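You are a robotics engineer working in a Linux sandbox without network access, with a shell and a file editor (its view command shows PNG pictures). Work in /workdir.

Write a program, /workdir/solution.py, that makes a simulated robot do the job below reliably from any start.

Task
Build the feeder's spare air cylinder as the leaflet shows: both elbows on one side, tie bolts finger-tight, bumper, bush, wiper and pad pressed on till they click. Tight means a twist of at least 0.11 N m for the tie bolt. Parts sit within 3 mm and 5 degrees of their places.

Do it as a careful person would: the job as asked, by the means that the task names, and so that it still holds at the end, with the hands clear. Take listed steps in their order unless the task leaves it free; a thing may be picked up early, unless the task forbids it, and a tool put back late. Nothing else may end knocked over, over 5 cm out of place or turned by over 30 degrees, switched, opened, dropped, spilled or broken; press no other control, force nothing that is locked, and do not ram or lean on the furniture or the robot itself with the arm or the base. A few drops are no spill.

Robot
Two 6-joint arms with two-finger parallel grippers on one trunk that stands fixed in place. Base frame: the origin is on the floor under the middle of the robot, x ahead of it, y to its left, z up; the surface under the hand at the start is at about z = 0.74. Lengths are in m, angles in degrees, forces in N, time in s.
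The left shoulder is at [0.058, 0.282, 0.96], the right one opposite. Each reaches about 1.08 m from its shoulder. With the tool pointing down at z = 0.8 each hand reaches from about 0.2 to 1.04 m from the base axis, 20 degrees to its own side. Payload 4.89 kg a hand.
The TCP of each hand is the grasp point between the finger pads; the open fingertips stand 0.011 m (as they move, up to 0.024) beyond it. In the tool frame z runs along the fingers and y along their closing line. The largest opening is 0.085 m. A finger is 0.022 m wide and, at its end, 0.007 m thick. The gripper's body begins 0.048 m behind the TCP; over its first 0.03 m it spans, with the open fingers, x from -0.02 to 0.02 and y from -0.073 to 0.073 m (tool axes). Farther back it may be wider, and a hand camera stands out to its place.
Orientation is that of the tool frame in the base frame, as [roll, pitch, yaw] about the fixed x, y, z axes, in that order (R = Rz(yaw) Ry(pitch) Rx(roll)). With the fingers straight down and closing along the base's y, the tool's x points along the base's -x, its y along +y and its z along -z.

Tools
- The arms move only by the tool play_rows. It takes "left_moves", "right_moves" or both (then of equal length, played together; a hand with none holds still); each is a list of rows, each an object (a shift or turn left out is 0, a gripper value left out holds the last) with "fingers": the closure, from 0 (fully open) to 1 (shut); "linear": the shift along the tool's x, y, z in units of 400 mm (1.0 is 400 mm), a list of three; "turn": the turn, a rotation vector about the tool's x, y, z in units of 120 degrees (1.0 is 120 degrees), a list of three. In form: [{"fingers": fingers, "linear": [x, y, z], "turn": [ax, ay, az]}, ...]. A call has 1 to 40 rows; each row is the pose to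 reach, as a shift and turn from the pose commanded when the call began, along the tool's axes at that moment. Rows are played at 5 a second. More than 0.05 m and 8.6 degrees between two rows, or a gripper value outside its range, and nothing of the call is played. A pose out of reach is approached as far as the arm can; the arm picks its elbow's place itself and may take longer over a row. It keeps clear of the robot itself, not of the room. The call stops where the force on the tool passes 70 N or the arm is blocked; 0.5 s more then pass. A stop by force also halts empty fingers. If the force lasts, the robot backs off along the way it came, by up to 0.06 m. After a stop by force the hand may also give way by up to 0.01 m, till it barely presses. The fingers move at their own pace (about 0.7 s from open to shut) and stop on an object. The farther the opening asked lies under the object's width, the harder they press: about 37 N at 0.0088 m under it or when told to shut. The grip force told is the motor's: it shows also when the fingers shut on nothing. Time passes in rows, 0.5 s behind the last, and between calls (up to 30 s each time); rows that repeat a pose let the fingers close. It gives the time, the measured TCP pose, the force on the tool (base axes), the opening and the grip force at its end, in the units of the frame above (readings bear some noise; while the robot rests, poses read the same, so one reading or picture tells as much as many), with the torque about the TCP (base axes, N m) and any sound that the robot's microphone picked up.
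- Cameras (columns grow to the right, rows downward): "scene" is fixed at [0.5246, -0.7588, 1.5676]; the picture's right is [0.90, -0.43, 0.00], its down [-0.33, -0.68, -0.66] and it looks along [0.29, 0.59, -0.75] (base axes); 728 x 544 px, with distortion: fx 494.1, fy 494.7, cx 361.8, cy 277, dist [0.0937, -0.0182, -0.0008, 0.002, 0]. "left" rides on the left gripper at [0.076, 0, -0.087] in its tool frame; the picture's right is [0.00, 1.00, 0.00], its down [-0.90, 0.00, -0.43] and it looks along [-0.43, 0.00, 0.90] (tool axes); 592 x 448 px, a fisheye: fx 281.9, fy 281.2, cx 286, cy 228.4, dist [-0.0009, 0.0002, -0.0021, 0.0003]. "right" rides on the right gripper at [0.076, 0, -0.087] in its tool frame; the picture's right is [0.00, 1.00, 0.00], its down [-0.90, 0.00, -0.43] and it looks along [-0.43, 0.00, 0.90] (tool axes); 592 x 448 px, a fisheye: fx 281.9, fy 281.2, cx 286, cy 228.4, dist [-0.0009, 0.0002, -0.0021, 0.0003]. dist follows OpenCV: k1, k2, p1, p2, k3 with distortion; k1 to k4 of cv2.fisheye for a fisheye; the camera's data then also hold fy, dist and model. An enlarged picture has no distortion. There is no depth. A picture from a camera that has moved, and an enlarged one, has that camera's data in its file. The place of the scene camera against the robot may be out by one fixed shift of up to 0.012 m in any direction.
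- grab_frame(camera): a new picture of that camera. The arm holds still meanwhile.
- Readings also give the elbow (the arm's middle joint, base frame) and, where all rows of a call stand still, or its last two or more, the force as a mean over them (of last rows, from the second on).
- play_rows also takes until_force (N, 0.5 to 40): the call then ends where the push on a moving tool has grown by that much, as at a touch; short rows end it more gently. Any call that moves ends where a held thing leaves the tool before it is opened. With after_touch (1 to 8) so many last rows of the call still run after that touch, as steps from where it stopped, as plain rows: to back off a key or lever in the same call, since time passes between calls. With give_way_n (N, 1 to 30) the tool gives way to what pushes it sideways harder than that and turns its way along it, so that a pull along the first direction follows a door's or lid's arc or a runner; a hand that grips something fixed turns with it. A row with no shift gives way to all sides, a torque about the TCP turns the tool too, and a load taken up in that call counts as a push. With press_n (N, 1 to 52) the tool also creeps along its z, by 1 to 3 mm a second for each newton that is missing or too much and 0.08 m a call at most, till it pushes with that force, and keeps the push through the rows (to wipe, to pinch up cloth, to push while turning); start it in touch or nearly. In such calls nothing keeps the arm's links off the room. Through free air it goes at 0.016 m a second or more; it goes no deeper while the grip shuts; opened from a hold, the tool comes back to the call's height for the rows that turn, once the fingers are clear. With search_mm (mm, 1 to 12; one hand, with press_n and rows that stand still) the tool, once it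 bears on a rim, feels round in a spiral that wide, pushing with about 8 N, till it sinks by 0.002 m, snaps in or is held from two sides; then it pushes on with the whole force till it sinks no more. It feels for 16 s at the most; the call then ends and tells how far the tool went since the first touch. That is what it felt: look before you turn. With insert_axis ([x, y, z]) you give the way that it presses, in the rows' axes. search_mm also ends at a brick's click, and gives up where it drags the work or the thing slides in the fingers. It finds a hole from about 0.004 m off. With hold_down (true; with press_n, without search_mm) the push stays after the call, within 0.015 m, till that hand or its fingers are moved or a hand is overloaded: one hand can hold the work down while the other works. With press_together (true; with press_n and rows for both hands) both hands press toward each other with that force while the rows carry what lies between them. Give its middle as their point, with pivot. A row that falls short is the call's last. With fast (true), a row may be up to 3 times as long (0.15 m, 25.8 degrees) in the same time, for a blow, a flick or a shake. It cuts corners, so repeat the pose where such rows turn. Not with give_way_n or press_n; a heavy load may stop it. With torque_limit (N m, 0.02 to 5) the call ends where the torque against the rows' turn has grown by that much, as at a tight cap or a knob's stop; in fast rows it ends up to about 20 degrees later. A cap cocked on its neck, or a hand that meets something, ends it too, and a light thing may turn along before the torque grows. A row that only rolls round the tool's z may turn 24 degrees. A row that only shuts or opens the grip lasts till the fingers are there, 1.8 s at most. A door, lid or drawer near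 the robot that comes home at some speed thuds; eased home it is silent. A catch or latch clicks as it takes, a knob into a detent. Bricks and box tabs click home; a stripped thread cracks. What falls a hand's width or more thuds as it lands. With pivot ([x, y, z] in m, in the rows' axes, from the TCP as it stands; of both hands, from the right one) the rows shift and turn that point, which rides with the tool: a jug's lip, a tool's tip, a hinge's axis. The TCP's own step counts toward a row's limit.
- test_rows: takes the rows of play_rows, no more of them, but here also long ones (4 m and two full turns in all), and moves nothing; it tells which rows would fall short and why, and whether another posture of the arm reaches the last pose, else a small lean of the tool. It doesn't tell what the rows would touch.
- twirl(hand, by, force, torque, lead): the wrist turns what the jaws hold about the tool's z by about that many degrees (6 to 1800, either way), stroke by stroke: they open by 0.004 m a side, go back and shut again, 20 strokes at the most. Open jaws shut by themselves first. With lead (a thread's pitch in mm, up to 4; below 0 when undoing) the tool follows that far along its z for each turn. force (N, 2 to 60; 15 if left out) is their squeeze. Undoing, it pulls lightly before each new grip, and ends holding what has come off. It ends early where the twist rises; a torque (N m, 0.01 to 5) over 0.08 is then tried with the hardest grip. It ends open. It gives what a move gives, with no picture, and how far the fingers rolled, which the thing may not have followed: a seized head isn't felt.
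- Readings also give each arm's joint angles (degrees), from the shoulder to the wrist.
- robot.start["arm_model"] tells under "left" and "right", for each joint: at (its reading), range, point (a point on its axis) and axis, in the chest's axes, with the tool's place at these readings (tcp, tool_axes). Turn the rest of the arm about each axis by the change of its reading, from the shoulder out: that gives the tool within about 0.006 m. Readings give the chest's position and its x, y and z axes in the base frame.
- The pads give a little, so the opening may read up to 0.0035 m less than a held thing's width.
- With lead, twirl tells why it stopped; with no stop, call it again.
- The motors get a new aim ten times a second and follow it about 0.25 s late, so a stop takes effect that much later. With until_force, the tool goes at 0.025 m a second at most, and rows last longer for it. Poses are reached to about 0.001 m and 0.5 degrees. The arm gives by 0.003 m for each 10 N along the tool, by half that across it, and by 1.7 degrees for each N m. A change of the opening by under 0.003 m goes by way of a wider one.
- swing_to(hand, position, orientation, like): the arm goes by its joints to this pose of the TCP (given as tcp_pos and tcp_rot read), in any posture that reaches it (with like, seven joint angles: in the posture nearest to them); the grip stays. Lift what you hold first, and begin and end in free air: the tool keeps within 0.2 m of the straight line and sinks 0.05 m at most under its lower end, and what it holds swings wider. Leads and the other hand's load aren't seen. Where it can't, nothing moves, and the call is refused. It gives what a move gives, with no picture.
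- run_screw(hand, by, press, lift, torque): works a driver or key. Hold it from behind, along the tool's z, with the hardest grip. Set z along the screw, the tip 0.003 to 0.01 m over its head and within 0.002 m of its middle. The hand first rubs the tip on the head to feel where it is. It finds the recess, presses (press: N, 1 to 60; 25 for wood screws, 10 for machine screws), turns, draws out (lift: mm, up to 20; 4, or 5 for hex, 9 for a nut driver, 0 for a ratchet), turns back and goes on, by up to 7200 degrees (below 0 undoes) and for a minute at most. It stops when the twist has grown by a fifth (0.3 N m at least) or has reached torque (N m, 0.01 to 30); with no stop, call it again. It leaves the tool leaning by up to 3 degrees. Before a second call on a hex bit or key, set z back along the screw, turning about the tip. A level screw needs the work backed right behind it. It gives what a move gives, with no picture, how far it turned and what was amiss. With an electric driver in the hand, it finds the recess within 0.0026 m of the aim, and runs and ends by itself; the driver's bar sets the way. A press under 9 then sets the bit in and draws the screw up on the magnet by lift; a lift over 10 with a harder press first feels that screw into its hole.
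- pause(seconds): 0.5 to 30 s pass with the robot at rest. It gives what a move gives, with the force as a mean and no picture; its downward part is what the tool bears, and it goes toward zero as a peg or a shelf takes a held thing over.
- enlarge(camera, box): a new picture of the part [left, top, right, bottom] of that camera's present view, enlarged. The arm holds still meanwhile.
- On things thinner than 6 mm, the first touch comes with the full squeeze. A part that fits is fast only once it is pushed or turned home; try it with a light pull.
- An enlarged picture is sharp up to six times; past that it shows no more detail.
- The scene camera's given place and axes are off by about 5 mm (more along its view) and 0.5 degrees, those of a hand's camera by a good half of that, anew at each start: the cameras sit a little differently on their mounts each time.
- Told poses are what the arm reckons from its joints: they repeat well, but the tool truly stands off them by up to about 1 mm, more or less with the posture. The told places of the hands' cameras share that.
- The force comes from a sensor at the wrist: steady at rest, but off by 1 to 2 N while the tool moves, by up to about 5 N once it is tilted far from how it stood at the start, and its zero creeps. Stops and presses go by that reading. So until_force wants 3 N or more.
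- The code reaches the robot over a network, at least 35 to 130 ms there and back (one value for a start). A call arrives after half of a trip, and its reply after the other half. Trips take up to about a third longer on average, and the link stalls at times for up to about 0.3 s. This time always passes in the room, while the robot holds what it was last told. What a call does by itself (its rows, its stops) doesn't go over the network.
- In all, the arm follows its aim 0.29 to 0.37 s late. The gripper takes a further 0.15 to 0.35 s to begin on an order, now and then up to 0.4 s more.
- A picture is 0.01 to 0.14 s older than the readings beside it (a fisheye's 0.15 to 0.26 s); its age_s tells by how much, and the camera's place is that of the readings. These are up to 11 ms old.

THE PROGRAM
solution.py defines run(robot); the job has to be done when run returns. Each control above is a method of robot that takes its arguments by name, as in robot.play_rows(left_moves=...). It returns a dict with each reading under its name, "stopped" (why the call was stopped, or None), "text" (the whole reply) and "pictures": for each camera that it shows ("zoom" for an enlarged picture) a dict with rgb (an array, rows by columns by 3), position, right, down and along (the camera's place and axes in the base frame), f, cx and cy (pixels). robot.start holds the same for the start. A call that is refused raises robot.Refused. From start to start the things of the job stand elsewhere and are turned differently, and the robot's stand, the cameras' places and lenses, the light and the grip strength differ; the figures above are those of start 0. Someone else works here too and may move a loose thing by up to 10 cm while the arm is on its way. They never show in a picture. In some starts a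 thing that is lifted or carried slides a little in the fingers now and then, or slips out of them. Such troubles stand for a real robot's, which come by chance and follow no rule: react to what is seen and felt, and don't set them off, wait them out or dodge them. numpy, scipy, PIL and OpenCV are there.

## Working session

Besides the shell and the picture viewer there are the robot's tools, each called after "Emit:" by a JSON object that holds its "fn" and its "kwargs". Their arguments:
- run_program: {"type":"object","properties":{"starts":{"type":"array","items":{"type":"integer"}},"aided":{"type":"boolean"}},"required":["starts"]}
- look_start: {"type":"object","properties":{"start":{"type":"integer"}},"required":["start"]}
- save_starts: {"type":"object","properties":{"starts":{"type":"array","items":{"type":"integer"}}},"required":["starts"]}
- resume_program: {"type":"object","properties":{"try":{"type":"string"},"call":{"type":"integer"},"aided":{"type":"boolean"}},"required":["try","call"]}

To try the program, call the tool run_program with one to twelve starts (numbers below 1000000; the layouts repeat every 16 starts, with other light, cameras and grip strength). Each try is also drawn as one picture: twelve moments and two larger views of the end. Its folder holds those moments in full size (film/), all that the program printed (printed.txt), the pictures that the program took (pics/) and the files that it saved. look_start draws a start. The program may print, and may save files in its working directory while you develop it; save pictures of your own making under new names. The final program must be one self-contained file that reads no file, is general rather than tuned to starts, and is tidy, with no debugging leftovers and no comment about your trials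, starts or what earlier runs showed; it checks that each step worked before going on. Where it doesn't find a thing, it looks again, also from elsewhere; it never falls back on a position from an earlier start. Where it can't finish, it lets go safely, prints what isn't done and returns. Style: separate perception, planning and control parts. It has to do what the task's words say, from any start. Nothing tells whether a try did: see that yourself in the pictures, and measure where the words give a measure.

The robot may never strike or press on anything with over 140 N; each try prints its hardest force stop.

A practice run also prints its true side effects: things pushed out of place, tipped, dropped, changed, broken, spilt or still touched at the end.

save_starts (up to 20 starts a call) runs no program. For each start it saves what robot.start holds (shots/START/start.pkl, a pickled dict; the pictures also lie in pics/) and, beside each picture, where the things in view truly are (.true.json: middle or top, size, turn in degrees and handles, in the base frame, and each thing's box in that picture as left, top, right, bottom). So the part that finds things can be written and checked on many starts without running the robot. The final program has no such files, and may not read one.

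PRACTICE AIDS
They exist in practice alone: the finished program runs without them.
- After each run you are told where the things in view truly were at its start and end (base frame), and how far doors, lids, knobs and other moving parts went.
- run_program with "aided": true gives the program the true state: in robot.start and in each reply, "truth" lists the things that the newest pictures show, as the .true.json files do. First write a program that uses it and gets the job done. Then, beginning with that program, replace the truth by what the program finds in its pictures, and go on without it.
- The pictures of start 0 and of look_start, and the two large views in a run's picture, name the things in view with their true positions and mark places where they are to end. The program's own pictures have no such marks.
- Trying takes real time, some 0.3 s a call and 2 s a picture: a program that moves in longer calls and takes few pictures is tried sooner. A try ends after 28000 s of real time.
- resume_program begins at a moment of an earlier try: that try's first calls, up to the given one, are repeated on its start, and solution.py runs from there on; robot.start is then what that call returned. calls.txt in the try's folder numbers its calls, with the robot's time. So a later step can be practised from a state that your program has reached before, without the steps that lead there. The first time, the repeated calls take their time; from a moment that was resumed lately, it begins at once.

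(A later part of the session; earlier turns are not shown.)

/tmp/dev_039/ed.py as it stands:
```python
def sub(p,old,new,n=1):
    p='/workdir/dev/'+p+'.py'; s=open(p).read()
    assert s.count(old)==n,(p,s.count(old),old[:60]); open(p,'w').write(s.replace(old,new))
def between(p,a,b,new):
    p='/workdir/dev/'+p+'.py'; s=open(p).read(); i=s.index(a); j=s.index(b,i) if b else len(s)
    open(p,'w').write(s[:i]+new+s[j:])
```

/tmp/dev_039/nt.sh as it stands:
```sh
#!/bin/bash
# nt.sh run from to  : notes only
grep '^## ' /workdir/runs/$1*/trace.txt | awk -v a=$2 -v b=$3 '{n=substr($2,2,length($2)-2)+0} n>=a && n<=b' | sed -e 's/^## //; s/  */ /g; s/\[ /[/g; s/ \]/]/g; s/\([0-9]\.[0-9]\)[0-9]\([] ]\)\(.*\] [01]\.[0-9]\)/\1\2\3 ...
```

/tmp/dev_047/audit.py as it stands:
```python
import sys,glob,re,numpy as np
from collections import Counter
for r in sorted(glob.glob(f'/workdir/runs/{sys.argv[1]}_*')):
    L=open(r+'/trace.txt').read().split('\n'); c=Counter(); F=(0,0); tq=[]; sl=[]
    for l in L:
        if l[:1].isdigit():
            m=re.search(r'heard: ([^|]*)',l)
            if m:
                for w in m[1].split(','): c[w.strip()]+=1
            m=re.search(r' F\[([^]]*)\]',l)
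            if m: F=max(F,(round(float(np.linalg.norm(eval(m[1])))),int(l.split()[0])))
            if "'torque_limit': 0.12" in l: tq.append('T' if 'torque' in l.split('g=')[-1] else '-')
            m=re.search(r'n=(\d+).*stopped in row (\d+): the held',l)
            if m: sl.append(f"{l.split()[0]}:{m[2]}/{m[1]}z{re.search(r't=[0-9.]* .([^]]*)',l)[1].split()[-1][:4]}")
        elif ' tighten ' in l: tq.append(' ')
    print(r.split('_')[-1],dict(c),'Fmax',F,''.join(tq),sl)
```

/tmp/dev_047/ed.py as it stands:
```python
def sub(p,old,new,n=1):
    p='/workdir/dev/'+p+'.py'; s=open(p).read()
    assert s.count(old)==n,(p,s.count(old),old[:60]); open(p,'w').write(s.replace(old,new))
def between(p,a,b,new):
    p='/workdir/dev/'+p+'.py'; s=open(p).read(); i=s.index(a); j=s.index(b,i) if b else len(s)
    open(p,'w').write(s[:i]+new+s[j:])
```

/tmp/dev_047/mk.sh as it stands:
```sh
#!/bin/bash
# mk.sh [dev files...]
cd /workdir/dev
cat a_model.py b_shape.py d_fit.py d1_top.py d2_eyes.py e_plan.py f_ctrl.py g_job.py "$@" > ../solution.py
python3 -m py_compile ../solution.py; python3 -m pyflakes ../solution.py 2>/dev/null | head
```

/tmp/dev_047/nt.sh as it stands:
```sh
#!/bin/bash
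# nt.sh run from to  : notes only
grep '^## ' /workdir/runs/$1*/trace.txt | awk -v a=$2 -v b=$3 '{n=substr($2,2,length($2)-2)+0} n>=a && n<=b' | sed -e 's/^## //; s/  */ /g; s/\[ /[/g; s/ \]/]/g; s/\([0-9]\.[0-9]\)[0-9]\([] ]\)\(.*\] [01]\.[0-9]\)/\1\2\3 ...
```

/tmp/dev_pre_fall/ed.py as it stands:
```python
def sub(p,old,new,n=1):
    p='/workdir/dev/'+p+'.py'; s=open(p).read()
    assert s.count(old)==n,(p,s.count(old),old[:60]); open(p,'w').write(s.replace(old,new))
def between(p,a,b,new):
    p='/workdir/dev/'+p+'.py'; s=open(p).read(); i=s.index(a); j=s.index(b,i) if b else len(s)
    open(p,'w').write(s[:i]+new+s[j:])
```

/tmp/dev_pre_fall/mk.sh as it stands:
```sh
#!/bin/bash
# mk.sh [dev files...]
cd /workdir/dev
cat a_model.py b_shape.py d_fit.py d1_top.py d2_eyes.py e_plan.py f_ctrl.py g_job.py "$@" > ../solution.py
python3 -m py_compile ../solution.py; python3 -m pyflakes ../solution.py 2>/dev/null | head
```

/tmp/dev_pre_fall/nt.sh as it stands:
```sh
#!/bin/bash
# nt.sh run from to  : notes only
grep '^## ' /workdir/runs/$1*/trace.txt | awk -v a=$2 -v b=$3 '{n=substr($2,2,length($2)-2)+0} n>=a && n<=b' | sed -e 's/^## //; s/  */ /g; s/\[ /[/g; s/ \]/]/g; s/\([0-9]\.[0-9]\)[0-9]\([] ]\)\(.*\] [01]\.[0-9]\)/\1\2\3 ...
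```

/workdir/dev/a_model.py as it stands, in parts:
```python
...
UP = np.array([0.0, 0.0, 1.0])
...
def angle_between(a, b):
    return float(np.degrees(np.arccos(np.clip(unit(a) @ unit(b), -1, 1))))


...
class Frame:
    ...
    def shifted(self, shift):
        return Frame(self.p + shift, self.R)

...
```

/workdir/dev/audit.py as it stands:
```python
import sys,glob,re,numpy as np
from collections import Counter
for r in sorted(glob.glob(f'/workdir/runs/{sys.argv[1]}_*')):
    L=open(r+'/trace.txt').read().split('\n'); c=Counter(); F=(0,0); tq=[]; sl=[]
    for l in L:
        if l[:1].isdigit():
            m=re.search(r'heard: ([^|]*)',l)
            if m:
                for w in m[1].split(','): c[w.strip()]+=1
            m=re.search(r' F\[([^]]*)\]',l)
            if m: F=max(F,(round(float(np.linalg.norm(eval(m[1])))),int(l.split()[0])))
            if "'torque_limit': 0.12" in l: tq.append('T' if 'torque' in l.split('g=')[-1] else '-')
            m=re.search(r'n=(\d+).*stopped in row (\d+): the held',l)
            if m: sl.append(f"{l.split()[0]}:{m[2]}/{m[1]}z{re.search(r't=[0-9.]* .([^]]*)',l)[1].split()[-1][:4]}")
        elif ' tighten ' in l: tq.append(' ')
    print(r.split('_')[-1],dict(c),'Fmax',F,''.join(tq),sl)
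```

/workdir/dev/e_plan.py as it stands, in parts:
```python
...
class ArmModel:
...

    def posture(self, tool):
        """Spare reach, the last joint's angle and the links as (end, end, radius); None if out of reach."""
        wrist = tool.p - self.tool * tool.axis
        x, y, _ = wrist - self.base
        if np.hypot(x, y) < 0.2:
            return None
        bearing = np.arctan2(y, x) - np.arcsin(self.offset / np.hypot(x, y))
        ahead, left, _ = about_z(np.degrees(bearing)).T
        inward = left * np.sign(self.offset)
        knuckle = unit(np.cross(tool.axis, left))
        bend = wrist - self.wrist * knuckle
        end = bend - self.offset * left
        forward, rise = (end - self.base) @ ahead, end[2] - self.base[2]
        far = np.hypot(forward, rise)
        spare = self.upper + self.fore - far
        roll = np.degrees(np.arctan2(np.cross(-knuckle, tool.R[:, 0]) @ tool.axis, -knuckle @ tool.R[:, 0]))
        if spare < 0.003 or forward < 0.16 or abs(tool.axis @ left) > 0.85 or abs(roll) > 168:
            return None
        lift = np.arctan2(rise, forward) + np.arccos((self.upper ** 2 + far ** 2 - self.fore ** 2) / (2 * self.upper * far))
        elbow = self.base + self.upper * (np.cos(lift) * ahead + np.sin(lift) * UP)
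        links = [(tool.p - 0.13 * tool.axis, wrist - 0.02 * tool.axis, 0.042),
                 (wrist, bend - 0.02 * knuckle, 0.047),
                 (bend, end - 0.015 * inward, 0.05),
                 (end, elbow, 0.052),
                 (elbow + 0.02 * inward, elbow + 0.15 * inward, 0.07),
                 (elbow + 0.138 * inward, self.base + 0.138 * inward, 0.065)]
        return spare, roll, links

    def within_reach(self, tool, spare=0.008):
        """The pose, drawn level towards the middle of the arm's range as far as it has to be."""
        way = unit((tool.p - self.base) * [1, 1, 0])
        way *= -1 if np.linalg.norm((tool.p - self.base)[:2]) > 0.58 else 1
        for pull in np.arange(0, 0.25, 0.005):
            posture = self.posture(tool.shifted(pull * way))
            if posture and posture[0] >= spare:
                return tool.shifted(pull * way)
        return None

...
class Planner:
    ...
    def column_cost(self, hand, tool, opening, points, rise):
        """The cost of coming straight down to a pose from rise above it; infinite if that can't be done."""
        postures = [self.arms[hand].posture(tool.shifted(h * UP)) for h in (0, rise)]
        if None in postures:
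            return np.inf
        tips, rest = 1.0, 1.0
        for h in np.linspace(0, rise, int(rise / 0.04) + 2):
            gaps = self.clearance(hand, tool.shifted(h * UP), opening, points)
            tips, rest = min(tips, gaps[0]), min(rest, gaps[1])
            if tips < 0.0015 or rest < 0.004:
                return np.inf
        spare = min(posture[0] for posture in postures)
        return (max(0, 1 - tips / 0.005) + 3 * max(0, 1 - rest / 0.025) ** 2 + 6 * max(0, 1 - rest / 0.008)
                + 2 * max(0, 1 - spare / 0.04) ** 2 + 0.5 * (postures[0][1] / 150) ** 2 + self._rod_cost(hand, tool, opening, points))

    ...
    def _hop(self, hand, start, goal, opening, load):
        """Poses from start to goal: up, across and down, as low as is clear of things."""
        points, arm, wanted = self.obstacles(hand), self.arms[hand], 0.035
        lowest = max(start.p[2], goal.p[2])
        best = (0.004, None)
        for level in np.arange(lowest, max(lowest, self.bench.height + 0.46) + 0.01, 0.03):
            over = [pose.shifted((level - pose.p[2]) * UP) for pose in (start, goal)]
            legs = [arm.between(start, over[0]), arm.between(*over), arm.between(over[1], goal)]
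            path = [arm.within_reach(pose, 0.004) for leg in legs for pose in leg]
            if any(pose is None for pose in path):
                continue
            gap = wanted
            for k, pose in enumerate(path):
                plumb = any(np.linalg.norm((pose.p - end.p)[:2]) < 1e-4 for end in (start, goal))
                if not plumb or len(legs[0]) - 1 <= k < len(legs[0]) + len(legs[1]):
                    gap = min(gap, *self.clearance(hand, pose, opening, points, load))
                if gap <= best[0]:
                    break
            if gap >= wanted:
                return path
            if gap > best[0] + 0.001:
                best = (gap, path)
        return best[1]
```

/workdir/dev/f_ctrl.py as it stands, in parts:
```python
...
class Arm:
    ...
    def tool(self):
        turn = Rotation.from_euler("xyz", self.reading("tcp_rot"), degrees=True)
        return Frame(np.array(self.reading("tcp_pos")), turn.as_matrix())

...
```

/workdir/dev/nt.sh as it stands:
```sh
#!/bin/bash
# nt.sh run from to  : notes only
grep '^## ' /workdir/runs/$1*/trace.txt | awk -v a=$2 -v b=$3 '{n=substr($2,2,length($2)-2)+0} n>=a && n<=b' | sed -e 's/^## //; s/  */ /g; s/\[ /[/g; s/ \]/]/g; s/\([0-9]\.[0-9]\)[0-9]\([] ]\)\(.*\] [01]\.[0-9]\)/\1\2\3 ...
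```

```bash
cd /workdir; cat > /tmp/e.py <<'EOF'
exec(open('dev/ed.py').read())
sub('e_plan','''    def posture(self, tool):
        """Spare reach, the last joint's angle and the links as (end, end, radius); None if out of reach."""
''','''    def posture(self, tool, margin=0.0):
        """Spare reach, the last joint's angle and the links as (end, end, radius).

        None if the pose is out of reach, or within margin (degrees) of the wrist's limits.
        """
''')
sub('e_plan','''        if spare < 0.003 or forward < 0.16 or abs(tool.axis @ left) > 0.85 or abs(roll) > 168:
''','''        if spare < 0.003 or forward < 0.16 or min(63 - abs(angle_between(tool.axis, left) - 90), 173 - abs(roll)) < margin:
''')
sub('e_plan','def within_reach(self, tool, spare=0.008):','def within_reach(self, tool, spare=0.008, margin=2.5):')
sub('e_plan','posture = self.posture(tool.shifted(pull * way))','posture = self.posture(tool.shifted(pull * way), margin)')
sub('e_plan','postures = [self.arms[hand].posture(tool.shifted(h * UP)) for h in (0, rise)]','postures = [self.arms[hand].posture(tool.shifted(h * UP), margin=5) for h in (0, rise)]')
sub('e_plan','path = [arm.within_reach(pose, 0.004) for leg','path = [arm.within_reach(pose, 0.004, margin=0) for leg')
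EOF
python3 /tmp/e.py; dev/nt.sh 051_start16 250 440 220; echo; dev/nt.sh 051_start16 440 620 200
```

```text
[252] seen orange bumper l [-61. 30. -0.] d=[0.0 0.05 0.07] r=[-0.01 0. -0.] 0.99 ([0.609, 0.25, 0.759], 0.74, 90)
[260] peck [0. 0.] d=[-0.43 -0.14 0.68] r=[-0.08 -0.22 0.21] [1.5, 1.1, 9.2] 0
[282] EXAMINE orange bumper [0.608, 0.25, 0.744] mid=[0.609, 0.249, 0.744] lean=0 head=155
[282] PRINT overturned orange bumper
[302] survey missing [] changed [('tie bolt 1', [0.796, -0.262, 0.746]), ('tie bolt 2', [0.781, -0.305, 0.746]), ('tie bolt 3', [0.766, -0.346, 0.746]), ('tie bolt 4', [0.75, -0.389, 0.746])]
[321] EXAMINE orange bumper [0.608, 0.248, 0.744] mid=[0.609, 0.249, 0.744] lean=0 head=102
[325] seen orange bumper l [-3. 45. -0.] d=[0.0 0.26 0.28] r=[0. 0. -0.] 0.97
[332] hand [-15. 45. -0.] d=[0.4 -0.42 0.1] r=[0.1 0.15 0.] 0.97 0.91
[335] peck [0. 0.] d=[0.21 -0.46 4.32] r=[-0.3 -0.18 0.03] [-2.1, -2.9, -0.3] 0
[347] placed d=[-0.0 -0.4 0.39] r=[-0.08 0.44 0.] 1.0 clicks 0 ([0.776, -0.041, 0.827], 0.823, 180)
[347] PRINT Trying again: the orange bumper has not clicked.
[352] seen orange bumper r [45. 45. 0.] d=[0.7 -0.28 -0.16] r=[0.08 -0.44 -0.] 0.99 ([0.776, -0.041, 0.827], 0.823, 180)
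[361] peck [0. 0.] d=[-0.69 0.3 0.06] r=[0.33 -0.23 -0.23] [-1.6, 0.1, 11.4] 0
[364] DETOUR orange bumper mid=[0.604, -0.32, 0.744] lean=180 head=-45 -> ('r', np.int64(135), -150, np.float64(0.3), 'mid=[0.604, -0.32, 0.76] lean=90 head=-30')
[368] seen orange bumper r [0. 30. 0.] d=[-0.3 -0.61 -0.01] r=[-0. -0. -0.] 0.98 ([0.604, -0.319, 0.744], 0.74, 180)
[376] peck [0. 0.] d=[0.29 -0.03 -0.32] r=[-0.35 0.07 0.29] [-2.1, 8.2, 9.0] 0
[398] EXAMINE orange bumper [0.604, -0.32, 0.76] mid=[0.606, -0.321, 0.76] lean=90 head=60 ([0.607, -0.321, 0.76], 90)
[398] DETOUR orange bumper mid=[0.606, -0.321, 0.76] lean=90 head=60 -> ('r', 180, -60, np.float64(0.1), 'mid=[0.604, -0.32, 0.744] lean=0 head=-135')
[402] seen orange bumper r [60. 30. 0.] d=[-0.1 -0.03 -0.06] r=[0.08 0. 0.] 1.0 ([0.607, -0.321, 0.76], 0.739, 90)
[410] peck [0. 0.] d=[-0.49 0.19 -0.23] r=[-0.08 -0.09 -0.09] [-3.4, 5.8, 9.9] 0
[417] seen orange bumper r [0. 45. -0.] d=[0.0 -0.27 0.06] r=[-0. -0. -0.] 0.92 ([0.604, -0.32, 0.744], 0.74, 0)
[424] hand [16. 45. -1.] d=[0.8 -1.04 -0.] r=[-0.05 0.37 0.1] 0.97 0.89
[427] peck [0. 0.] d=[0.3 -0.09 4.57] r=[-0.02 0.2 0.16] [-1.0, -0.9, -1.7] 0
[438] seen white stop tube l [-15. 45. -0.] d=[0.3 1.31 0.05] r=[-0. 0. -0.01] 1.0 ([0.706, 0.064, 0.751], 0.74, 0)

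[445] hand [0. 45. -0.] d=[1.0 0.23 0.] r=[-0.25 0.09 -0.] 0.82 0.85
[448] peck [0. 0.] d=[0.4 -0.12 0.39] r=[-0.07 -0.58 0.04] [-2.1, -1.4, 9.9] 0
[453] placed d=[-0.0 -0.3 0.51] r=[-0.13 0.03 0.] 0.99 clicks 0 ([0.775, -0.04, 0.842], 0.831, 0)
[461] seen barrel r [-15. 45. 0.] d=[0.0 0.72 -0.14] r=[0. -0. -0.17] 0.99 ([0.92, -0.18, 0.795], 0.74, 0)
[466] PRINT Trying again: the barrel left the fingers.
[471] placed d=[-4.3 0.26 -2.6] r=[0.98 2.17 -0.01] 0.28 clicks 0 ([1.004, -0.224, 0.769], 0.738, 90)
[474] placed d=[-4.3 1.97 4.98] r=[-0.37 -0.71 0.01] 0.38 clicks 0 ([1.004, -0.224, 0.769], 0.738, 90)
[495] survey missing ['barrel'] changed []
[513] EXAMINE barrel [1.024, -0.214, 0.768] mid=[1.004, -0.224, 0.768] lean=90 head=37 ([1.004, -0.224, 0.769], 90)
[513] DETOUR barrel mid=[1.004, -0.224, 0.768] lean=90 head=37 -> ('r', 0, 0, np.float64(1.3), 'mid=[0.602, -0.32, 0.768] lean=90 head=-63')
[517] seen barrel r [37. 15. -0.] d=[-0.3 -0.29 -0.08] r=[0.06 0. 0.] 0.99 ([1.004, -0.224, 0.769], 0.738, 90)
[525] peck [0. 0.] d=[0.39 1. -0.34] r=[0.01 -0.16 0.] [-1.4, -0.8, 9.3] 0
[547] EXAMINE barrel [0.602, -0.32, 0.768] mid=[0.608, -0.314, 0.768] lean=90 head=120 ([0.608, -0.315, 0.769], 90)
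[547] DETOUR barrel mid=[0.608, -0.314, 0.768] lean=90 head=120 -> ('r', 0, 60, np.float64(0.0), 'mid=[0.602, -0.32, 0.795] lean=0 head=0')
[551] seen barrel r [-60. -30. 0.] d=[-0.1 -0.41 0.31] r=[0. -0. -0.] 1.0 ([0.608, -0.315, 0.769], 0.733, 90)
[559] peck [0. 0.] d=[0.76 -0.16 -0.46] r=[-0.01 -0.29 0.12] [-1.2, -0.5, 10.8] 0
[566] seen barrel r [-0. 45. 0.] d=[0.1 -0.09 -0.01] r=[0. 0. -0.01] 1.0 ([0.603, -0.32, 0.795], 0.74, 0)
[573] hand [15. 45. -0.] d=[-1. 0.2 0.5] r=[0.17 -0.31 0.1] 0.94 0.78
[577] peck [0. 0.] d=[0.2 0.19 0.65] r=[0.03 -0.51 -0.25] [-2.7, -1.5, 8.6] 0
[582] placed d=[-0.0 0.36 -0.09] r=[0.14 0.14 -0.] 0.95 clicks 0 ([0.775, -0.04, 0.84], 0.785, 0)
[589] seen front cap r [98. 45. -0.] d=[-1.1 -5.96 -0.78] r=[-9.02 20.64 1.] 0.0 ([0.774, -0.607, 0.761], 0.74, 0)
[589] PRINT Trying again: the front cap is not where it was.
[610] survey missing [] changed [('front cap', [0.771, -0.593, 0.74])]
[614] seen front cap r [98. 45. -0.] d=[-0.6 -1.01 -0.16] r=[0. -0. 0.2] 0.84 ([0.774, -0.607, 0.761], 0.74, 0)
```

```bash
cd /workdir; dev/mk.sh rec.py spy.py; cp -r dev /tmp/dev_052; df -h /workdir | tail -1; du -sh runs
```

```text
/dev/vda        252G   10G   72G  13% /
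8.1G	runs
```

Emit:
{"fn": "run_program", "kwargs": {"starts": [124,125,126,127,128,129,130,131,132,133,134,135]}}

```text
start 124: the program ran to its end; ended at 2229 s after 1158 calls; force stops 0; side effects: none; picture: runs/052_start124/film.png
truly, at the start (base frame, m): green seal middle [0.703, 0.335, 0.76], turned -112.0 degrees; black cushion middle [0.886, -0.071, 0.746], turned 105.0 degrees; piston rod middle [0.945, 0.064, 0.833], turned -7.0 degrees; brown sensing ring middle [0.673, 0.261, 0.762], turned -112.0 degrees; white stop tube middle [0.809, 0.313, 0.751], turned 29.0 degrees; barrel middle [0.72, -0.171, 0.795], turned -73.0 degrees; front cap middle [0.748, -0.3, 0.761], turned 5.0 degrees; orange bumper middle [0.647, 0.196, 0.762], turned -112.0 degrees; flanged bush middle [0.675, -0.444, 0.754], turned -126.0 degrees; blue wiper middle [0.625, 0.14, 0.762], turned -112.0 degrees; red pusher pad middle [0.823, -0.46, 0.751], turned 102.0 degrees; tie bolt middle [0.908, -0.217, 0.831], turned -83.0 degrees; tie bolt middle [0.914, -0.262, 0.831], turned -83.0 degrees; tie bolt middle [0.919, -0.306, 0.831], turned -83.0 degrees; tie bolt middle [0.925, -0.351, 0.831], turned -83.0 degrees; peg board middle [0.666, 0.243, 0.751], turned -112.0 degrees
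truly, at the end (base frame, m): green seal middle [0.774, -0.04, 0.782], turned 160.0 degrees; piston rod middle [0.775, -0.04, 0.883], turned -21.0 degrees; barrel middle [0.775, -0.04, 0.84], turned -76.0 degrees; front cap middle [0.76, -0.039, 0.91], turned -90.0 degrees; flanged bush middle [0.775, -0.039, 0.926], turned -138.0 degrees; blue wiper middle [0.775, -0.039, 0.944], turned -94.0 degrees; red pusher pad middle [0.775, -0.04, 0.978], turned 132.0 degrees; tie bolt middle [0.799, -0.016, 0.86], turned -52.0 degrees; tie bolt middle [0.751, -0.064, 0.86], turned -54.0 degrees; tie bolt middle [0.799, -0.064, 0.86], turned 9.0 degrees; tie bolt middle [0.751, -0.016, 0.86], turned -148.0 degrees
[306] Trying again: the front cap left the fingers.
[401] Trying again: the tie bolt 2 left the fingers.
[1054] Trying again: the flanged bush left the fingers.
[1157] The cylinder is built.
[1158] calls 1158 real 2211 cpu 210

start 125: the program ran to its end; ended at 2134 s after 1081 calls; force stops 0; side effects: none; picture: runs/052_start125/film.png
truly, at the start (base frame, m): green seal middle [0.622, 0.469, 0.76], turned -91.0 degrees; black cushion middle [0.822, -0.156, 0.746], turned 60.0 degrees; piston rod middle [0.784, 0.447, 0.833], turned 75.0 degrees; brown sensing ring middle [0.621, 0.389, 0.762], turned -91.0 degrees; white stop tube middle [0.483, 0.349, 0.751], turned -27.0 degrees; barrel middle [0.565, -0.08, 0.795], turned -78.0 degrees; front cap middle [0.598, -0.305, 0.761], turned -53.0 degrees; orange bumper middle [0.62, 0.319, 0.762], turned -91.0 degrees; flanged bush middle [0.59, -0.191, 0.754], turned 0.0 degrees; blue wiper middle [0.619, 0.259, 0.762], turned -91.0 degrees; red pusher pad middle [0.796,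 -0.306, 0.751], turned 4.0 degrees; tie bolt middle [0.724, -0.078, 0.831], turned -85.0 degrees; tie bolt middle [0.728, -0.123, 0.831], turned -85.0 degrees; tie bolt middle [0.731, -0.168, 0.831], turned -85.0 degrees; tie bolt middle [0.735, -0.213, 0.831], turned -85.0 degrees; peg board middle [0.621, 0.369, 0.751], turned -91.0 degrees
truly, at the end (base frame, m): green seal middle [0.625, 0.06, 0.782], turned 9.0 degrees; piston rod middle [0.625, 0.06, 0.883], turned 60.0 degrees; barrel middle [0.625, 0.061, 0.84], turned -78.0 degrees; front cap middle [0.61, 0.061, 0.91], turned -90.0 degrees; flanged bush middle [0.624, 0.061, 0.926], turned -24.0 degrees; blue wiper middle [0.624, 0.061, 0.944], turned -90.0 degrees; red pusher pad middle [0.625, 0.06, 0.978], turned 79.0 degrees; tie bolt middle [0.649, 0.084, 0.86], turned -128.0 degrees; tie bolt middle [0.601, 0.036, 0.86], turned -69.0 degrees; tie bolt middle [0.649, 0.036, 0.86], turned -169.0 degrees; tie bolt middle [0.601, 0.084, 0.86], turned -150.0 degrees; peg board middle [0.621, 0.369, 0.751], turned -91.0 degrees
[279] Trying again: the tie bolt 2 left the fingers.
[992] Trying again: the flanged bush is not where it was.
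[1080] The cylinder is built.
[1081] calls 1081 real 2096 cpu 111

start 126: the program ran to its end; ended at 2489 s after 1237 calls; force stops 0; side effects: none; picture: runs/052_start126/film.png
truly, at the start (base frame, m): green seal middle [0.674, 0.326, 0.76], turned -103.0 degrees; black cushion middle [0.762, 0.519, 0.746], turned -76.0 degrees; piston rod middle [0.891, 0.184, 0.833], turned 137.0 degrees; brown sensing ring middle [0.655, 0.248, 0.762], turned -103.0 degrees; white stop tube middle [0.897, 0.4, 0.751], turned -126.0 degrees; barrel middle [0.893, 0.01, 0.795], turned -32.0 degrees; front cap middle [0.546, 0.0, 0.761], turned -150.0 degrees; orange bumper middle [0.639, 0.18, 0.762], turned -103.0 degrees; flanged bush middle [0.723, -0.11, 0.754], turned -128.0 degrees; blue wiper middle [0.625, 0.121, 0.762], turned -103.0 degrees; red pusher pad middle [0.972, -0.248, 0.751], turned 101.0 degrees; tie bolt middle [0.83, -0.122, 0.831], turned -76.0 degrees; tie bolt middle [0.84, -0.166, 0.831], turned -76.0 degrees; tie bolt middle [0.851, -0.209, 0.831], turned -76.0 degrees; tie bolt middle [0.862, -0.253, 0.831], turned -76.0 degrees; peg board middle [0.651, 0.228, 0.751], turned -103.0 degrees
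truly, at the end (base frame, m): green seal middle [0.775, 0.059, 0.782], turned -145.0 degrees; piston rod middle [0.775, 0.06, 0.883], turned 122.0 degrees; barrel middle [0.775, 0.06, 0.84], turned 29.0 degrees; front cap middle [0.76, 0.061, 0.91], turned -90.0 degrees; flanged bush middle [0.775, 0.061, 0.926], turned -91.0 degrees; blue wiper middle [0.775, 0.061, 0.944], turned -51.0 degrees; red pusher pad middle [0.775, 0.06, 0.978], turned 131.0 degrees; tie bolt middle [0.799, 0.084, 0.86], turned 173.0 degrees; tie bolt middle [0.751, 0.036, 0.86], turned -43.0 degrees; tie bolt middle [0.799, 0.036, 0.86], turned -12.0 degrees; tie bolt middle [0.751, 0.084, 0.86], turned -112.0 degrees
[274] Trying again: the tie bolt 1 left the fingers.
[1022] Trying again: the blue wiper left the fingers.
[1071] Trying again: the blue wiper left the fingers.
[1135] Trying again: the blue wiper has not clicked.
[1236] The cylinder is built.
[1237] calls 1237 real 2439 cpu 215

start 127: the program ran to its end; ended at 1811 s after 957 calls; force stops 0; side effects: none; picture: runs/052_start127/film.png
truly, at the start (base frame, m): green seal middle [0.668, 0.335, 0.76], turned -87.0 degrees; black cushion middle [0.847, 0.108, 0.746], turned 168.0 degrees; piston rod middle [1.047, 0.278, 0.833], turned -124.0 degrees; brown sensing ring middle [0.673, 0.255, 0.762], turned -87.0 degrees; white stop tube middle [0.88, 0.284, 0.751], turned 173.0 degrees; barrel middle [0.943, -0.058, 0.795], turned -40.0 degrees; front cap middle [0.718, -0.022, 0.761], turned -160.0 degrees; orange bumper middle [0.677, 0.185, 0.762], turned -87.0 degrees; flanged bush middle [0.98, -0.244, 0.754], turned -163.0 degrees; blue wiper middle [0.68, 0.125, 0.762], turned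 -87.0 degrees; red pusher pad middle [0.991, -0.359, 0.751], turned 110.0 degrees; tie bolt middle [0.901, -0.161, 0.831], turned -92.0 degrees; tie bolt middle [0.9, -0.206, 0.831], turned -92.0 degrees; tie bolt middle [0.899, -0.251, 0.831], turned -92.0 degrees; tie bolt middle [0.897, -0.296, 0.831], turned -92.0 degrees; peg board middle [0.674, 0.235, 0.751], turned -87.0 degrees
truly, at the end (base frame, m): green seal middle [0.825, -0.04, 0.782], turned -97.0 degrees; piston rod middle [0.825, -0.04, 0.883], turned -139.0 degrees; barrel middle [0.825, -0.04, 0.84], turned 26.0 degrees; front cap middle [0.81, -0.04, 0.91], turned -90.0 degrees; flanged bush middle [0.825, -0.04, 0.926], turned -162.0 degrees; blue wiper middle [0.825, -0.04, 0.944], turned -75.0 degrees; red pusher pad middle [0.825, -0.04, 0.978], turned 126.0 degrees; tie bolt middle [0.849, -0.016, 0.86], turned 158.0 degrees; tie bolt middle [0.801, -0.064, 0.86], turned -50.0 degrees; tie bolt middle [0.849, -0.064, 0.86], turned -18.0 degrees; tie bolt middle [0.801, -0.016, 0.86], turned -147.0 degrees
[956] The cylinder is built.
[957] calls 957 real 1746 cpu 91

start 128: the program ran to its end; ended at 1852 s after 987 calls; force stops 0; side effects: none; picture: runs/052_start128/film.png
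truly, at the start (base frame, m): green seal middle [0.752, 0.35, 0.76], turned -84.0 degrees; black cushion middle [0.728, -0.164, 0.746], turned -51.0 degrees; piston rod middle [0.866, 0.105, 0.833], turned -145.0 degrees; brown sensing ring middle [0.76, 0.27, 0.762], turned -84.0 degrees; white stop tube middle [0.706, 0.064, 0.751], turned -139.0 degrees; barrel middle [0.92, -0.18, 0.795], turned 167.0 degrees; front cap middle [0.76, -0.509, 0.761], turned 7.0 degrees; orange bumper middle [0.767, 0.201, 0.762], turned -84.0 degrees; flanged bush middle [0.953, -0.372, 0.754], turned -175.0 degrees; blue wiper middle [0.773, 0.141, 0.762], turned -84.0 degrees; red pusher pad middle [0.573, -0.178, 0.751], turned -144.0 degrees; tie bolt middle [0.797, -0.264, 0.831], turned -109.0 degrees; tie bolt middle [0.782, -0.306, 0.831], turned -109.0 degrees; tie bolt middle [0.767, -0.349, 0.831], turned -109.0 degrees; tie bolt middle [0.753, -0.391, 0.831], turned -109.0 degrees; peg board middle [0.762, 0.25, 0.751], turned -84.0 degrees
truly, at the end (base frame, m): green seal middle [0.775, -0.04, 0.782], turned -69.0 degrees; piston rod middle [0.775, -0.04, 0.883], turned -161.0 degrees; barrel middle [0.775, -0.04, 0.84], turned -163.0 degrees; front cap middle [0.76, -0.039, 0.91], turned -90.0 degrees; flanged bush middle [0.774, -0.039, 0.926], turned -148.0 degrees; blue wiper middle [0.774, -0.039, 0.944], turned -67.0 degrees; red pusher pad middle [0.775, -0.04, 0.978], turned -144.0 degrees; tie bolt middle [0.799, -0.016, 0.86], turned -66.0 degrees; tie bolt middle [0.751, -0.064, 0.86], turned -114.0 degrees; tie bolt middle [0.799, -0.064, 0.86], turned -2.0 degrees; tie bolt middle [0.751, -0.016, 0.86], turned -165.0 degrees
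[303] Trying again: the tie bolt 3 left the fingers.
[986] The cylinder is built.
[987] calls 987 real 1808 cpu 92

start 129: the program ran to its end; ended at 2129 s after 1089 calls; force stops 0; side effects: none; picture: runs/052_start129/film.png
truly, at the start (base frame, m): green seal middle [0.694, 0.458, 0.76], turned -80.0 degrees; black cushion middle [0.892, 0.488, 0.746], turned -174.0 degrees; piston rod middle [0.653, 0.151, 0.833], turned 67.0 degrees; brown sensing ring middle [0.708, 0.38, 0.762], turned -80.0 degrees; white stop tube middle [0.958, 0.118, 0.751], turned -98.0 degrees; barrel middle [0.693, -0.223, 0.795], turned -179.0 degrees; front cap middle [0.588, -0.187, 0.761], turned 56.0 degrees; orange bumper middle [0.721, 0.311, 0.762], turned -80.0 degrees; flanged bush middle [0.752, -0.408, 0.754], turned 45.0 degrees; blue wiper middle [0.731, 0.252, 0.762], turned -80.0 degrees; red pusher pad middle [0.957, -0.294, 0.751], turned 166.0 degrees; tie bolt middle [0.79, -0.109, 0.831], turned -68.0 degrees; tie bolt middle [0.806, -0.151, 0.831], turned -68.0 degrees; tie bolt middle [0.823, -0.193, 0.831], turned -68.0 degrees; tie bolt middle [0.839, -0.234, 0.831], turned -68.0 degrees; peg board middle [0.712, 0.36, 0.751], turned -80.0 degrees
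truly, at the end (base frame, m): green seal middle [0.775, 0.059, 0.782], turned -166.0 degrees; piston rod middle [0.775, 0.06, 0.883], turned 64.0 degrees; barrel middle [0.774, 0.06, 0.84], turned -164.0 degrees; front cap middle [0.76, 0.061, 0.91], turned -90.0 degrees; flanged bush middle [0.775, 0.061, 0.926], turned 60.0 degrees; blue wiper middle [0.775, 0.061, 0.944], turned -83.0 degrees; red pusher pad middle [0.775, 0.06, 0.978], turned -134.0 degrees; tie bolt middle [0.799, 0.084, 0.86], turned -168.0 degrees; tie bolt middle [0.751, 0.036, 0.86], turned -31.0 degrees; tie bolt middle [0.799, 0.036, 0.86], turned -3.0 degrees; tie bolt middle [0.751, 0.084, 0.86], turned -96.0 degrees
[1088] The cylinder is built.
[1089] calls 1089 real 2028 cpu 122

start 130: the program ran to its end; ended at 2008 s after 1041 calls; force stops 0; side effects: none; picture: runs/052_start130/film.png
truly, at the start (base frame, m): green seal middle [0.665, 0.403, 0.76], turned -89.0 degrees; black cushion middle [0.86, 0.206, 0.746], turned -37.0 degrees; piston rod middle [0.76, 0.196, 0.833], turned 129.0 degrees; brown sensing ring middle [0.666, 0.323, 0.762], turned -89.0 degrees; white stop tube middle [0.578, 0.252, 0.751], turned -138.0 degrees; barrel middle [0.838, 0.094, 0.795], turned -168.0 degrees; front cap middle [0.581, -0.133, 0.761], turned -80.0 degrees; orange bumper middle [0.667, 0.254, 0.762], turned -89.0 degrees; flanged bush middle [0.656, -0.321, 0.754], turned -159.0 degrees; blue wiper middle [0.668, 0.194, 0.762], turned -89.0 degrees; red pusher pad middle [0.53, -0.01, 0.751], turned 37.0 degrees; tie bolt middle [0.794, -0.095, 0.831], turned -70.0 degrees; tie bolt middle [0.809, -0.137, 0.831], turned -70.0 degrees; tie bolt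 middle [0.825, -0.179, 0.831], turned -70.0 degrees; tie bolt middle [0.84, -0.221, 0.831], turned -70.0 degrees; peg board middle [0.666, 0.304, 0.751], turned -89.0 degrees
truly, at the end (base frame, m): green seal middle [0.675, 0.06, 0.782], turned 20.0 degrees; piston rod middle [0.675, 0.06, 0.883], turned 114.0 degrees; barrel middle [0.675, 0.061, 0.84], turned -172.0 degrees; front cap middle [0.66, 0.061, 0.91], turned -90.0 degrees; flanged bush middle [0.674, 0.061, 0.926], turned -158.0 degrees; blue wiper middle [0.674, 0.061, 0.944], turned -74.0 degrees; red pusher pad middle [0.675, 0.06, 0.978], turned 38.0 degrees; tie bolt middle [0.699, 0.084, 0.86], turned -176.0 degrees; tie bolt middle [0.651, 0.036, 0.86], turned -55.0 degrees; tie bolt middle [0.699, 0.036, 0.86], turned -150.0 degrees; tie bolt middle [0.651, 0.084, 0.86], turned -139.0 degrees
[305] Trying again: the tie bolt 3 left the fingers.
[1040] The cylinder is built.
[1041] calls 1041 real 1912 cpu 92

start 131: the program ran to its end; ended at 2201 s after 1114 calls; force stops 0; side effects: none; picture: runs/052_start131/film.png
truly, at the start (base frame, m): green seal middle [0.717, 0.354, 0.76], turned -90.0 degrees; black cushion middle [0.716, 0.08, 0.746], turned -79.0 degrees; piston rod middle [0.866, -0.033, 0.833], turned -67.0 degrees; brown sensing ring middle [0.716, 0.274, 0.762], turned -90.0 degrees; white stop tube middle [0.921, 0.081, 0.751], turned -46.0 degrees; barrel middle [0.595, -0.003, 0.795], turned -41.0 degrees; front cap middle [0.584, -0.223, 0.761], turned 145.0 degrees; orange bumper middle [0.716, 0.204, 0.762], turned -90.0 degrees; flanged bush middle [0.62, -0.121, 0.754], turned -98.0 degrees; blue wiper middle [0.715, 0.144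, 0.762], turned -90.0 degrees; red pusher pad middle [0.635, -0.414, 0.751], turned 110.0 degrees; tie bolt middle [0.866, -0.168, 0.831], turned -75.0 degrees; tie bolt middle [0.878, -0.211, 0.831], turned -75.0 degrees; tie bolt middle [0.889, -0.255, 0.831], turned -75.0 degrees; tie bolt middle [0.901, -0.298, 0.831], turned -75.0 degrees; peg board middle [0.716, 0.254, 0.751], turned -90.0 degrees
truly, at the end (base frame, m): green seal middle [0.725, -0.04, 0.782], turned -74.0 degrees; piston rod middle [0.725, -0.04, 0.883], turned -68.0 degrees; barrel middle [0.725, -0.04, 0.84], turned -28.0 degrees; front cap middle [0.739, -0.04, 0.91], turned 90.0 degrees; flanged bush middle [0.725, -0.04, 0.926], turned -113.0 degrees; blue wiper middle [0.725, -0.04, 0.944], turned -75.0 degrees; red pusher pad middle [0.725, -0.04, 0.978], turned 140.0 degrees; tie bolt middle [0.749, -0.016, 0.86], turned -16.0 degrees; tie bolt middle [0.701, -0.064, 0.86], turned -46.0 degrees; tie bolt middle [0.749, -0.064, 0.86], turned -102.0 degrees; tie bolt middle [0.701, -0.016, 0.86], turned -143.0 degrees
[252] Trying again: the front cap left the fingers.
[299] Trying again: the fingers met something on their way down.
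[367] Trying again: the tie bolt 1 left the fingers.
[1113] The cylinder is built.
[1114] calls 1114 real 2260 cpu 264

start 132: the program ran to its end; ended at 1939 s after 1045 calls; force stops 0; side effects: none; picture: runs/052_start132/film.png
truly, at the start (base frame, m): green seal middle [0.737, 0.332, 0.76], turned -100.0 degrees; black cushion middle [0.77, -0.151, 0.746], turned -62.0 degrees; piston rod middle [0.98, 0.271, 0.833], turned -13.0 degrees; brown sensing ring middle [0.722, 0.253, 0.762], turned -100.0 degrees; white stop tube middle [0.831, 0.381, 0.751], turned 145.0 degrees; barrel middle [0.866, 0.078, 0.795], turned 29.0 degrees; front cap middle [0.784, -0.528, 0.761], turned -105.0 degrees; orange bumper middle [0.71, 0.184, 0.762], turned -100.0 degrees; flanged bush middle [0.743, -0.216, 0.754], turned 159.0 degrees; blue wiper middle [0.699, 0.125, 0.762], turned -100.0 degrees; red pusher pad middle [0.766, -0.289, 0.751], turned -35.0 degrees; tie bolt middle [0.894, -0.119, 0.831], turned -64.0 degrees; tie bolt middle [0.914, -0.159, 0.831], turned -64.0 degrees; tie bolt middle [0.933, -0.2, 0.831], turned -64.0 degrees; tie bolt middle [0.953, -0.24, 0.831], turned -64.0 degrees; peg board middle [0.719, 0.233, 0.751], turned -100.0 degrees
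truly, at the end (base frame, m): green seal middle [0.774, -0.04, 0.782], turned -164.0 degrees; piston rod middle [0.775, -0.04, 0.883], turned -43.0 degrees; barrel middle [0.775, -0.039, 0.84], turned 30.0 degrees; front cap middle [0.76, -0.04, 0.91], turned -90.0 degrees; flanged bush middle [0.775, -0.04, 0.926], turned 159.0 degrees; blue wiper middle [0.775, -0.04, 0.944], turned -88.0 degrees; red pusher pad middle [0.775, -0.04, 0.978], turned -20.0 degrees; tie bolt middle [0.799, -0.016, 0.86], turned 164.0 degrees; tie bolt middle [0.751, -0.064, 0.86], turned -22.0 degrees; tie bolt middle [0.799, -0.064, 0.86], turned 18.0 degrees; tie bolt middle [0.751, -0.016, 0.86], turned -127.0 degrees
[204] Trying again: the barrel is not where it was.
[1044] The cylinder is built.
[1045] calls 1045 real 1840 cpu 95

start 133: the program ran to its end; ended at 1948 s after 1009 calls; force stops 0; side effects: none; picture: runs/052_start133/film.png
truly, at the start (base frame, m): green seal middle [0.63, 0.415, 0.76], turned -85.0 degrees; black cushion middle [0.839, -0.037, 0.746], turned 171.0 degrees; piston rod middle [0.493, 0.094, 0.833], turned 82.0 degrees; brown sensing ring middle [0.637, 0.335, 0.762], turned -85.0 degrees; white stop tube middle [0.746, 0.403, 0.751], turned 120.0 degrees; barrel middle [0.541, -0.016, 0.795], turned -130.0 degrees; front cap middle [0.427, -0.135, 0.761], turned -50.0 degrees; orange bumper middle [0.643, 0.265, 0.762], turned -85.0 degrees; flanged bush middle [0.73, -0.265, 0.754], turned -34.0 degrees; blue wiper middle [0.648, 0.206, 0.762], turned -85.0 degrees; red pusher pad middle [0.873, -0.19, 0.751], turned 8.0 degrees; tie bolt middle [0.769, -0.023, 0.831], turned -105.0 degrees; tie bolt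 middle [0.757, -0.066, 0.831], turned -105.0 degrees; tie bolt middle [0.746, -0.11, 0.831], turned -105.0 degrees; tie bolt middle [0.735, -0.153, 0.831], turned -105.0 degrees; peg board middle [0.639, 0.315, 0.751], turned -85.0 degrees
truly, at the end (base frame, m): green seal middle [0.675, 0.06, 0.782], turned 18.0 degrees; piston rod middle [0.675, 0.06, 0.883], turned 95.0 degrees; barrel middle [0.675, 0.061, 0.84], turned -144.0 degrees; front cap middle [0.66, 0.061, 0.91], turned -90.0 degrees; flanged bush middle [0.674, 0.06, 0.926], turned -31.0 degrees; blue wiper middle [0.674, 0.06, 0.944], turned -68.0 degrees; red pusher pad middle [0.675, 0.06, 0.978], turned 38.0 degrees; tie bolt middle [0.699, 0.084, 0.86], turned -59.0 degrees; tie bolt middle [0.651, 0.036, 0.86], turned -114.0 degrees; tie bolt middle [0.699, 0.036, 0.86], turned 156.0 degrees; tie bolt middle [0.651, 0.084, 0.86], turned 173.0 degrees
[308] Trying again: the tie bolt 3 left the fingers.
[1008] The cylinder is built.
[1009] calls 1009 real 1878 cpu 103

start 134: the program ran to its end; ended at 1983 s after 1035 calls; force stops 0; side effects: none; picture: runs/052_start134/film.png
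truly, at the start (base frame, m): green seal middle [0.559, 0.214, 0.76], turned -113.0 degrees; black cushion middle [0.756, -0.041, 0.746], turned -68.0 degrees; piston rod middle [0.887, 0.29, 0.833], turned 62.0 degrees; brown sensing ring middle [0.528, 0.141, 0.762], turned -113.0 degrees; white stop tube middle [0.804, 0.387, 0.751], turned -26.0 degrees; barrel middle [0.79, 0.089, 0.795], turned -12.0 degrees; front cap middle [0.595, -0.221, 0.761], turned -117.0 degrees; orange bumper middle [0.5, 0.076, 0.762], turned -113.0 degrees; flanged bush middle [0.674, -0.476, 0.754], turned 62.0 degrees; blue wiper middle [0.476, 0.021, 0.762], turned -113.0 degrees; red pusher pad middle [0.628, -0.387, 0.751], turned 101.0 degrees; tie bolt middle [0.839, -0.061, 0.831], turned -87.0 degrees; tie bolt middle [0.841, -0.106, 0.831], turned -87.0 degrees; tie bolt middle [0.844, -0.151, 0.831], turned -87.0 degrees; tie bolt middle [0.846, -0.196, 0.831], turned -87.0 degrees; peg board middle [0.52, 0.122, 0.751], turned -113.0 degrees
truly, at the end (base frame, m): green seal middle [0.675, -0.04, 0.782], turned 18.0 degrees; piston rod middle [0.675, -0.04, 0.883], turned 32.0 degrees; barrel middle [0.675, -0.04, 0.84], turned -12.0 degrees; front cap middle [0.66, -0.039, 0.91], turned -90.0 degrees; flanged bush middle [0.674, -0.039, 0.926], turned 77.0 degrees; blue wiper middle [0.674, -0.039, 0.944], turned -85.0 degrees; red pusher pad middle [0.675, -0.04, 0.978], turned 132.0 degrees; tie bolt middle [0.699, -0.016, 0.86], turned -85.0 degrees; tie bolt middle [0.651, -0.064, 0.86], turned -69.0 degrees; tie bolt middle [0.699, -0.064, 0.86], turned -172.0 degrees; tie bolt middle [0.651, -0.016, 0.86], turned -153.0 degrees; peg board middle [0.52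, 0.121, 0.751], turned -114.0 degrees
[1034] The cylinder is built.
[1035] calls 1035 real 1952 cpu 74

start 135: the program ran to its end; ended at 2156 s after 1155 calls; force stops 0; side effects: none; picture: runs/052_start135/film.png
truly, at the start (base frame, m): green seal middle [0.723, 0.275, 0.76], turned -94.0 degrees; black cushion middle [0.708, -0.131, 0.746], turned -85.0 degrees; piston rod middle [0.997, -0.078, 0.833], turned -32.0 degrees; brown sensing ring middle [0.718, 0.195, 0.762], turned -94.0 degrees; white stop tube middle [0.954, 0.09, 0.751], turned -104.0 degrees; barrel middle [0.859, -0.446, 0.795], turned 176.0 degrees; front cap middle [0.813, -0.325, 0.761], turned -103.0 degrees; orange bumper middle [0.713, 0.126, 0.762], turned -94.0 degrees; flanged bush middle [0.996, -0.201, 0.754], turned -95.0 degrees; blue wiper middle [0.709, 0.066, 0.762], turned -94.0 degrees; red pusher pad middle [0.751, -0.227, 0.751], turned -62.0 degrees; tie bolt middle [0.936, -0.179, 0.831], turned -96.0 degrees; tie bolt middle [0.931, -0.224, 0.831], turned -96.0 degrees; tie bolt middle [0.927, -0.269, 0.831], turned -96.0 degrees; tie bolt middle [0.922, -0.314, 0.831], turned -96.0 degrees; peg board middle [0.717, 0.175, 0.751], turned -94.0 degrees
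truly, at the end (base frame, m): green seal middle [0.825, -0.04, 0.782], turned 180.0 degrees; piston rod middle [0.825, -0.04, 0.883], turned -30.0 degrees; barrel middle [0.825, -0.04, 0.84], turned -147.0 degrees; front cap middle [0.81, -0.039, 0.91], turned -90.0 degrees; flanged bush middle [0.825, -0.04, 0.926], turned -94.0 degrees; blue wiper middle [0.825, -0.04, 0.944], turned -80.0 degrees; red pusher pad middle [0.825, -0.04, 0.978], turned -48.0 degrees; tie bolt middle [0.849, -0.016, 0.86], turned -82.0 degrees; tie bolt middle [0.801, -0.064, 0.86], turned -46.0 degrees; tie bolt middle [0.849, -0.064, 0.86], turned -15.0 degrees; tie bolt middle [0.801, -0.016, 0.86], turned -139.0 degrees
[419] Trying again: the tie bolt 4 left the fingers.
[1154] The cylinder is built.
[1155] calls 1155 real 2115 cpu 120
```

```bash
cd /workdir; dev/nt.sh 052_start131 240 370 230; python3 dev/audit.py 052
```

```text
[247] seen front cap r [-125. 41. -0.] d=[-2.1 0.64 -0.38] r=[-0. -0. 0.17] 0.86
[252] PRINT Trying again: the front cap left the fingers.
[275] survey missing [] changed [('front cap', [0.573, -0.235, 0.74])]
[293] EXAMINE front cap [0.573, -0.235, 0.761] mid=[0.574, -0.235, 0.76] lean=0 head=145
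[297] seen front cap r [145. 45. 0.] d=[-1.5 -0.44 0.7] r=[-0. -0. 0.06] 0.84
[299] PRINT Trying again: the fingers met something on their way down.
[319] survey missing [] changed []
[337] EXAMINE front cap [0.576, -0.235, 0.761] mid=[0.577, -0.235, 0.76] lean=0 head=64
[341] seen front cap r [64. 45. 0.] d=[-0.7 -0.31 0.87] r=[0. -0. -0.02] 0.79
[348] hand [-0. 45. 0.] d=[-0.6 -0.1 0.2] r=[-0.04 -0.16 -0.] 0.82 0.86
[351] peck [0. 0.] d=[0.1 -0.16 -0.22] r=[0.03 -0.26 0.04] [1.7, -1.4, 7.5] 0
[356] placed d=[-0.0 -0.03 -0.52] r=[0.04 0.37 -0.] 0.84 clicks 0
[363] seen tie bolt 1 r [15. -1. 1.] d=[1.1 2.23 -0.] r=[0.39 -0.01 -0.] 0.95
[367] PRINT Trying again: the tie bolt 1 left the fingers.
start124 {'snap': 4, 'thud': 1} Fmax (13, 267) T T T T  []
start125 {'snap': 4} Fmax (11, 107) T T T T  []
start126 {'snap': 4, 'thud': 3} Fmax (17, 1131) T T T T  []
start127 {'snap': 4} Fmax (12, 105) T T T T  []
start128 {'snap': 4} Fmax (11, 193) T T T T  []
start129 {'snap': 4} Fmax (10, 1038) T -T T T  []
start130 {'snap': 4} Fmax (11, 105) T T T T  []
start131 {'snap': 4, 'thud': 1} Fmax (11, 194) T T T T  []
start132 {'snap': 4} Fmax (10, 192) T T T T  []
start133 {'snap': 4} Fmax (11, 107) T T T T  []
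start134 {'snap': 4} Fmax (11, 106) T T T T  []
start135 {'snap': 4} Fmax (10, 282) T T T T  []
```

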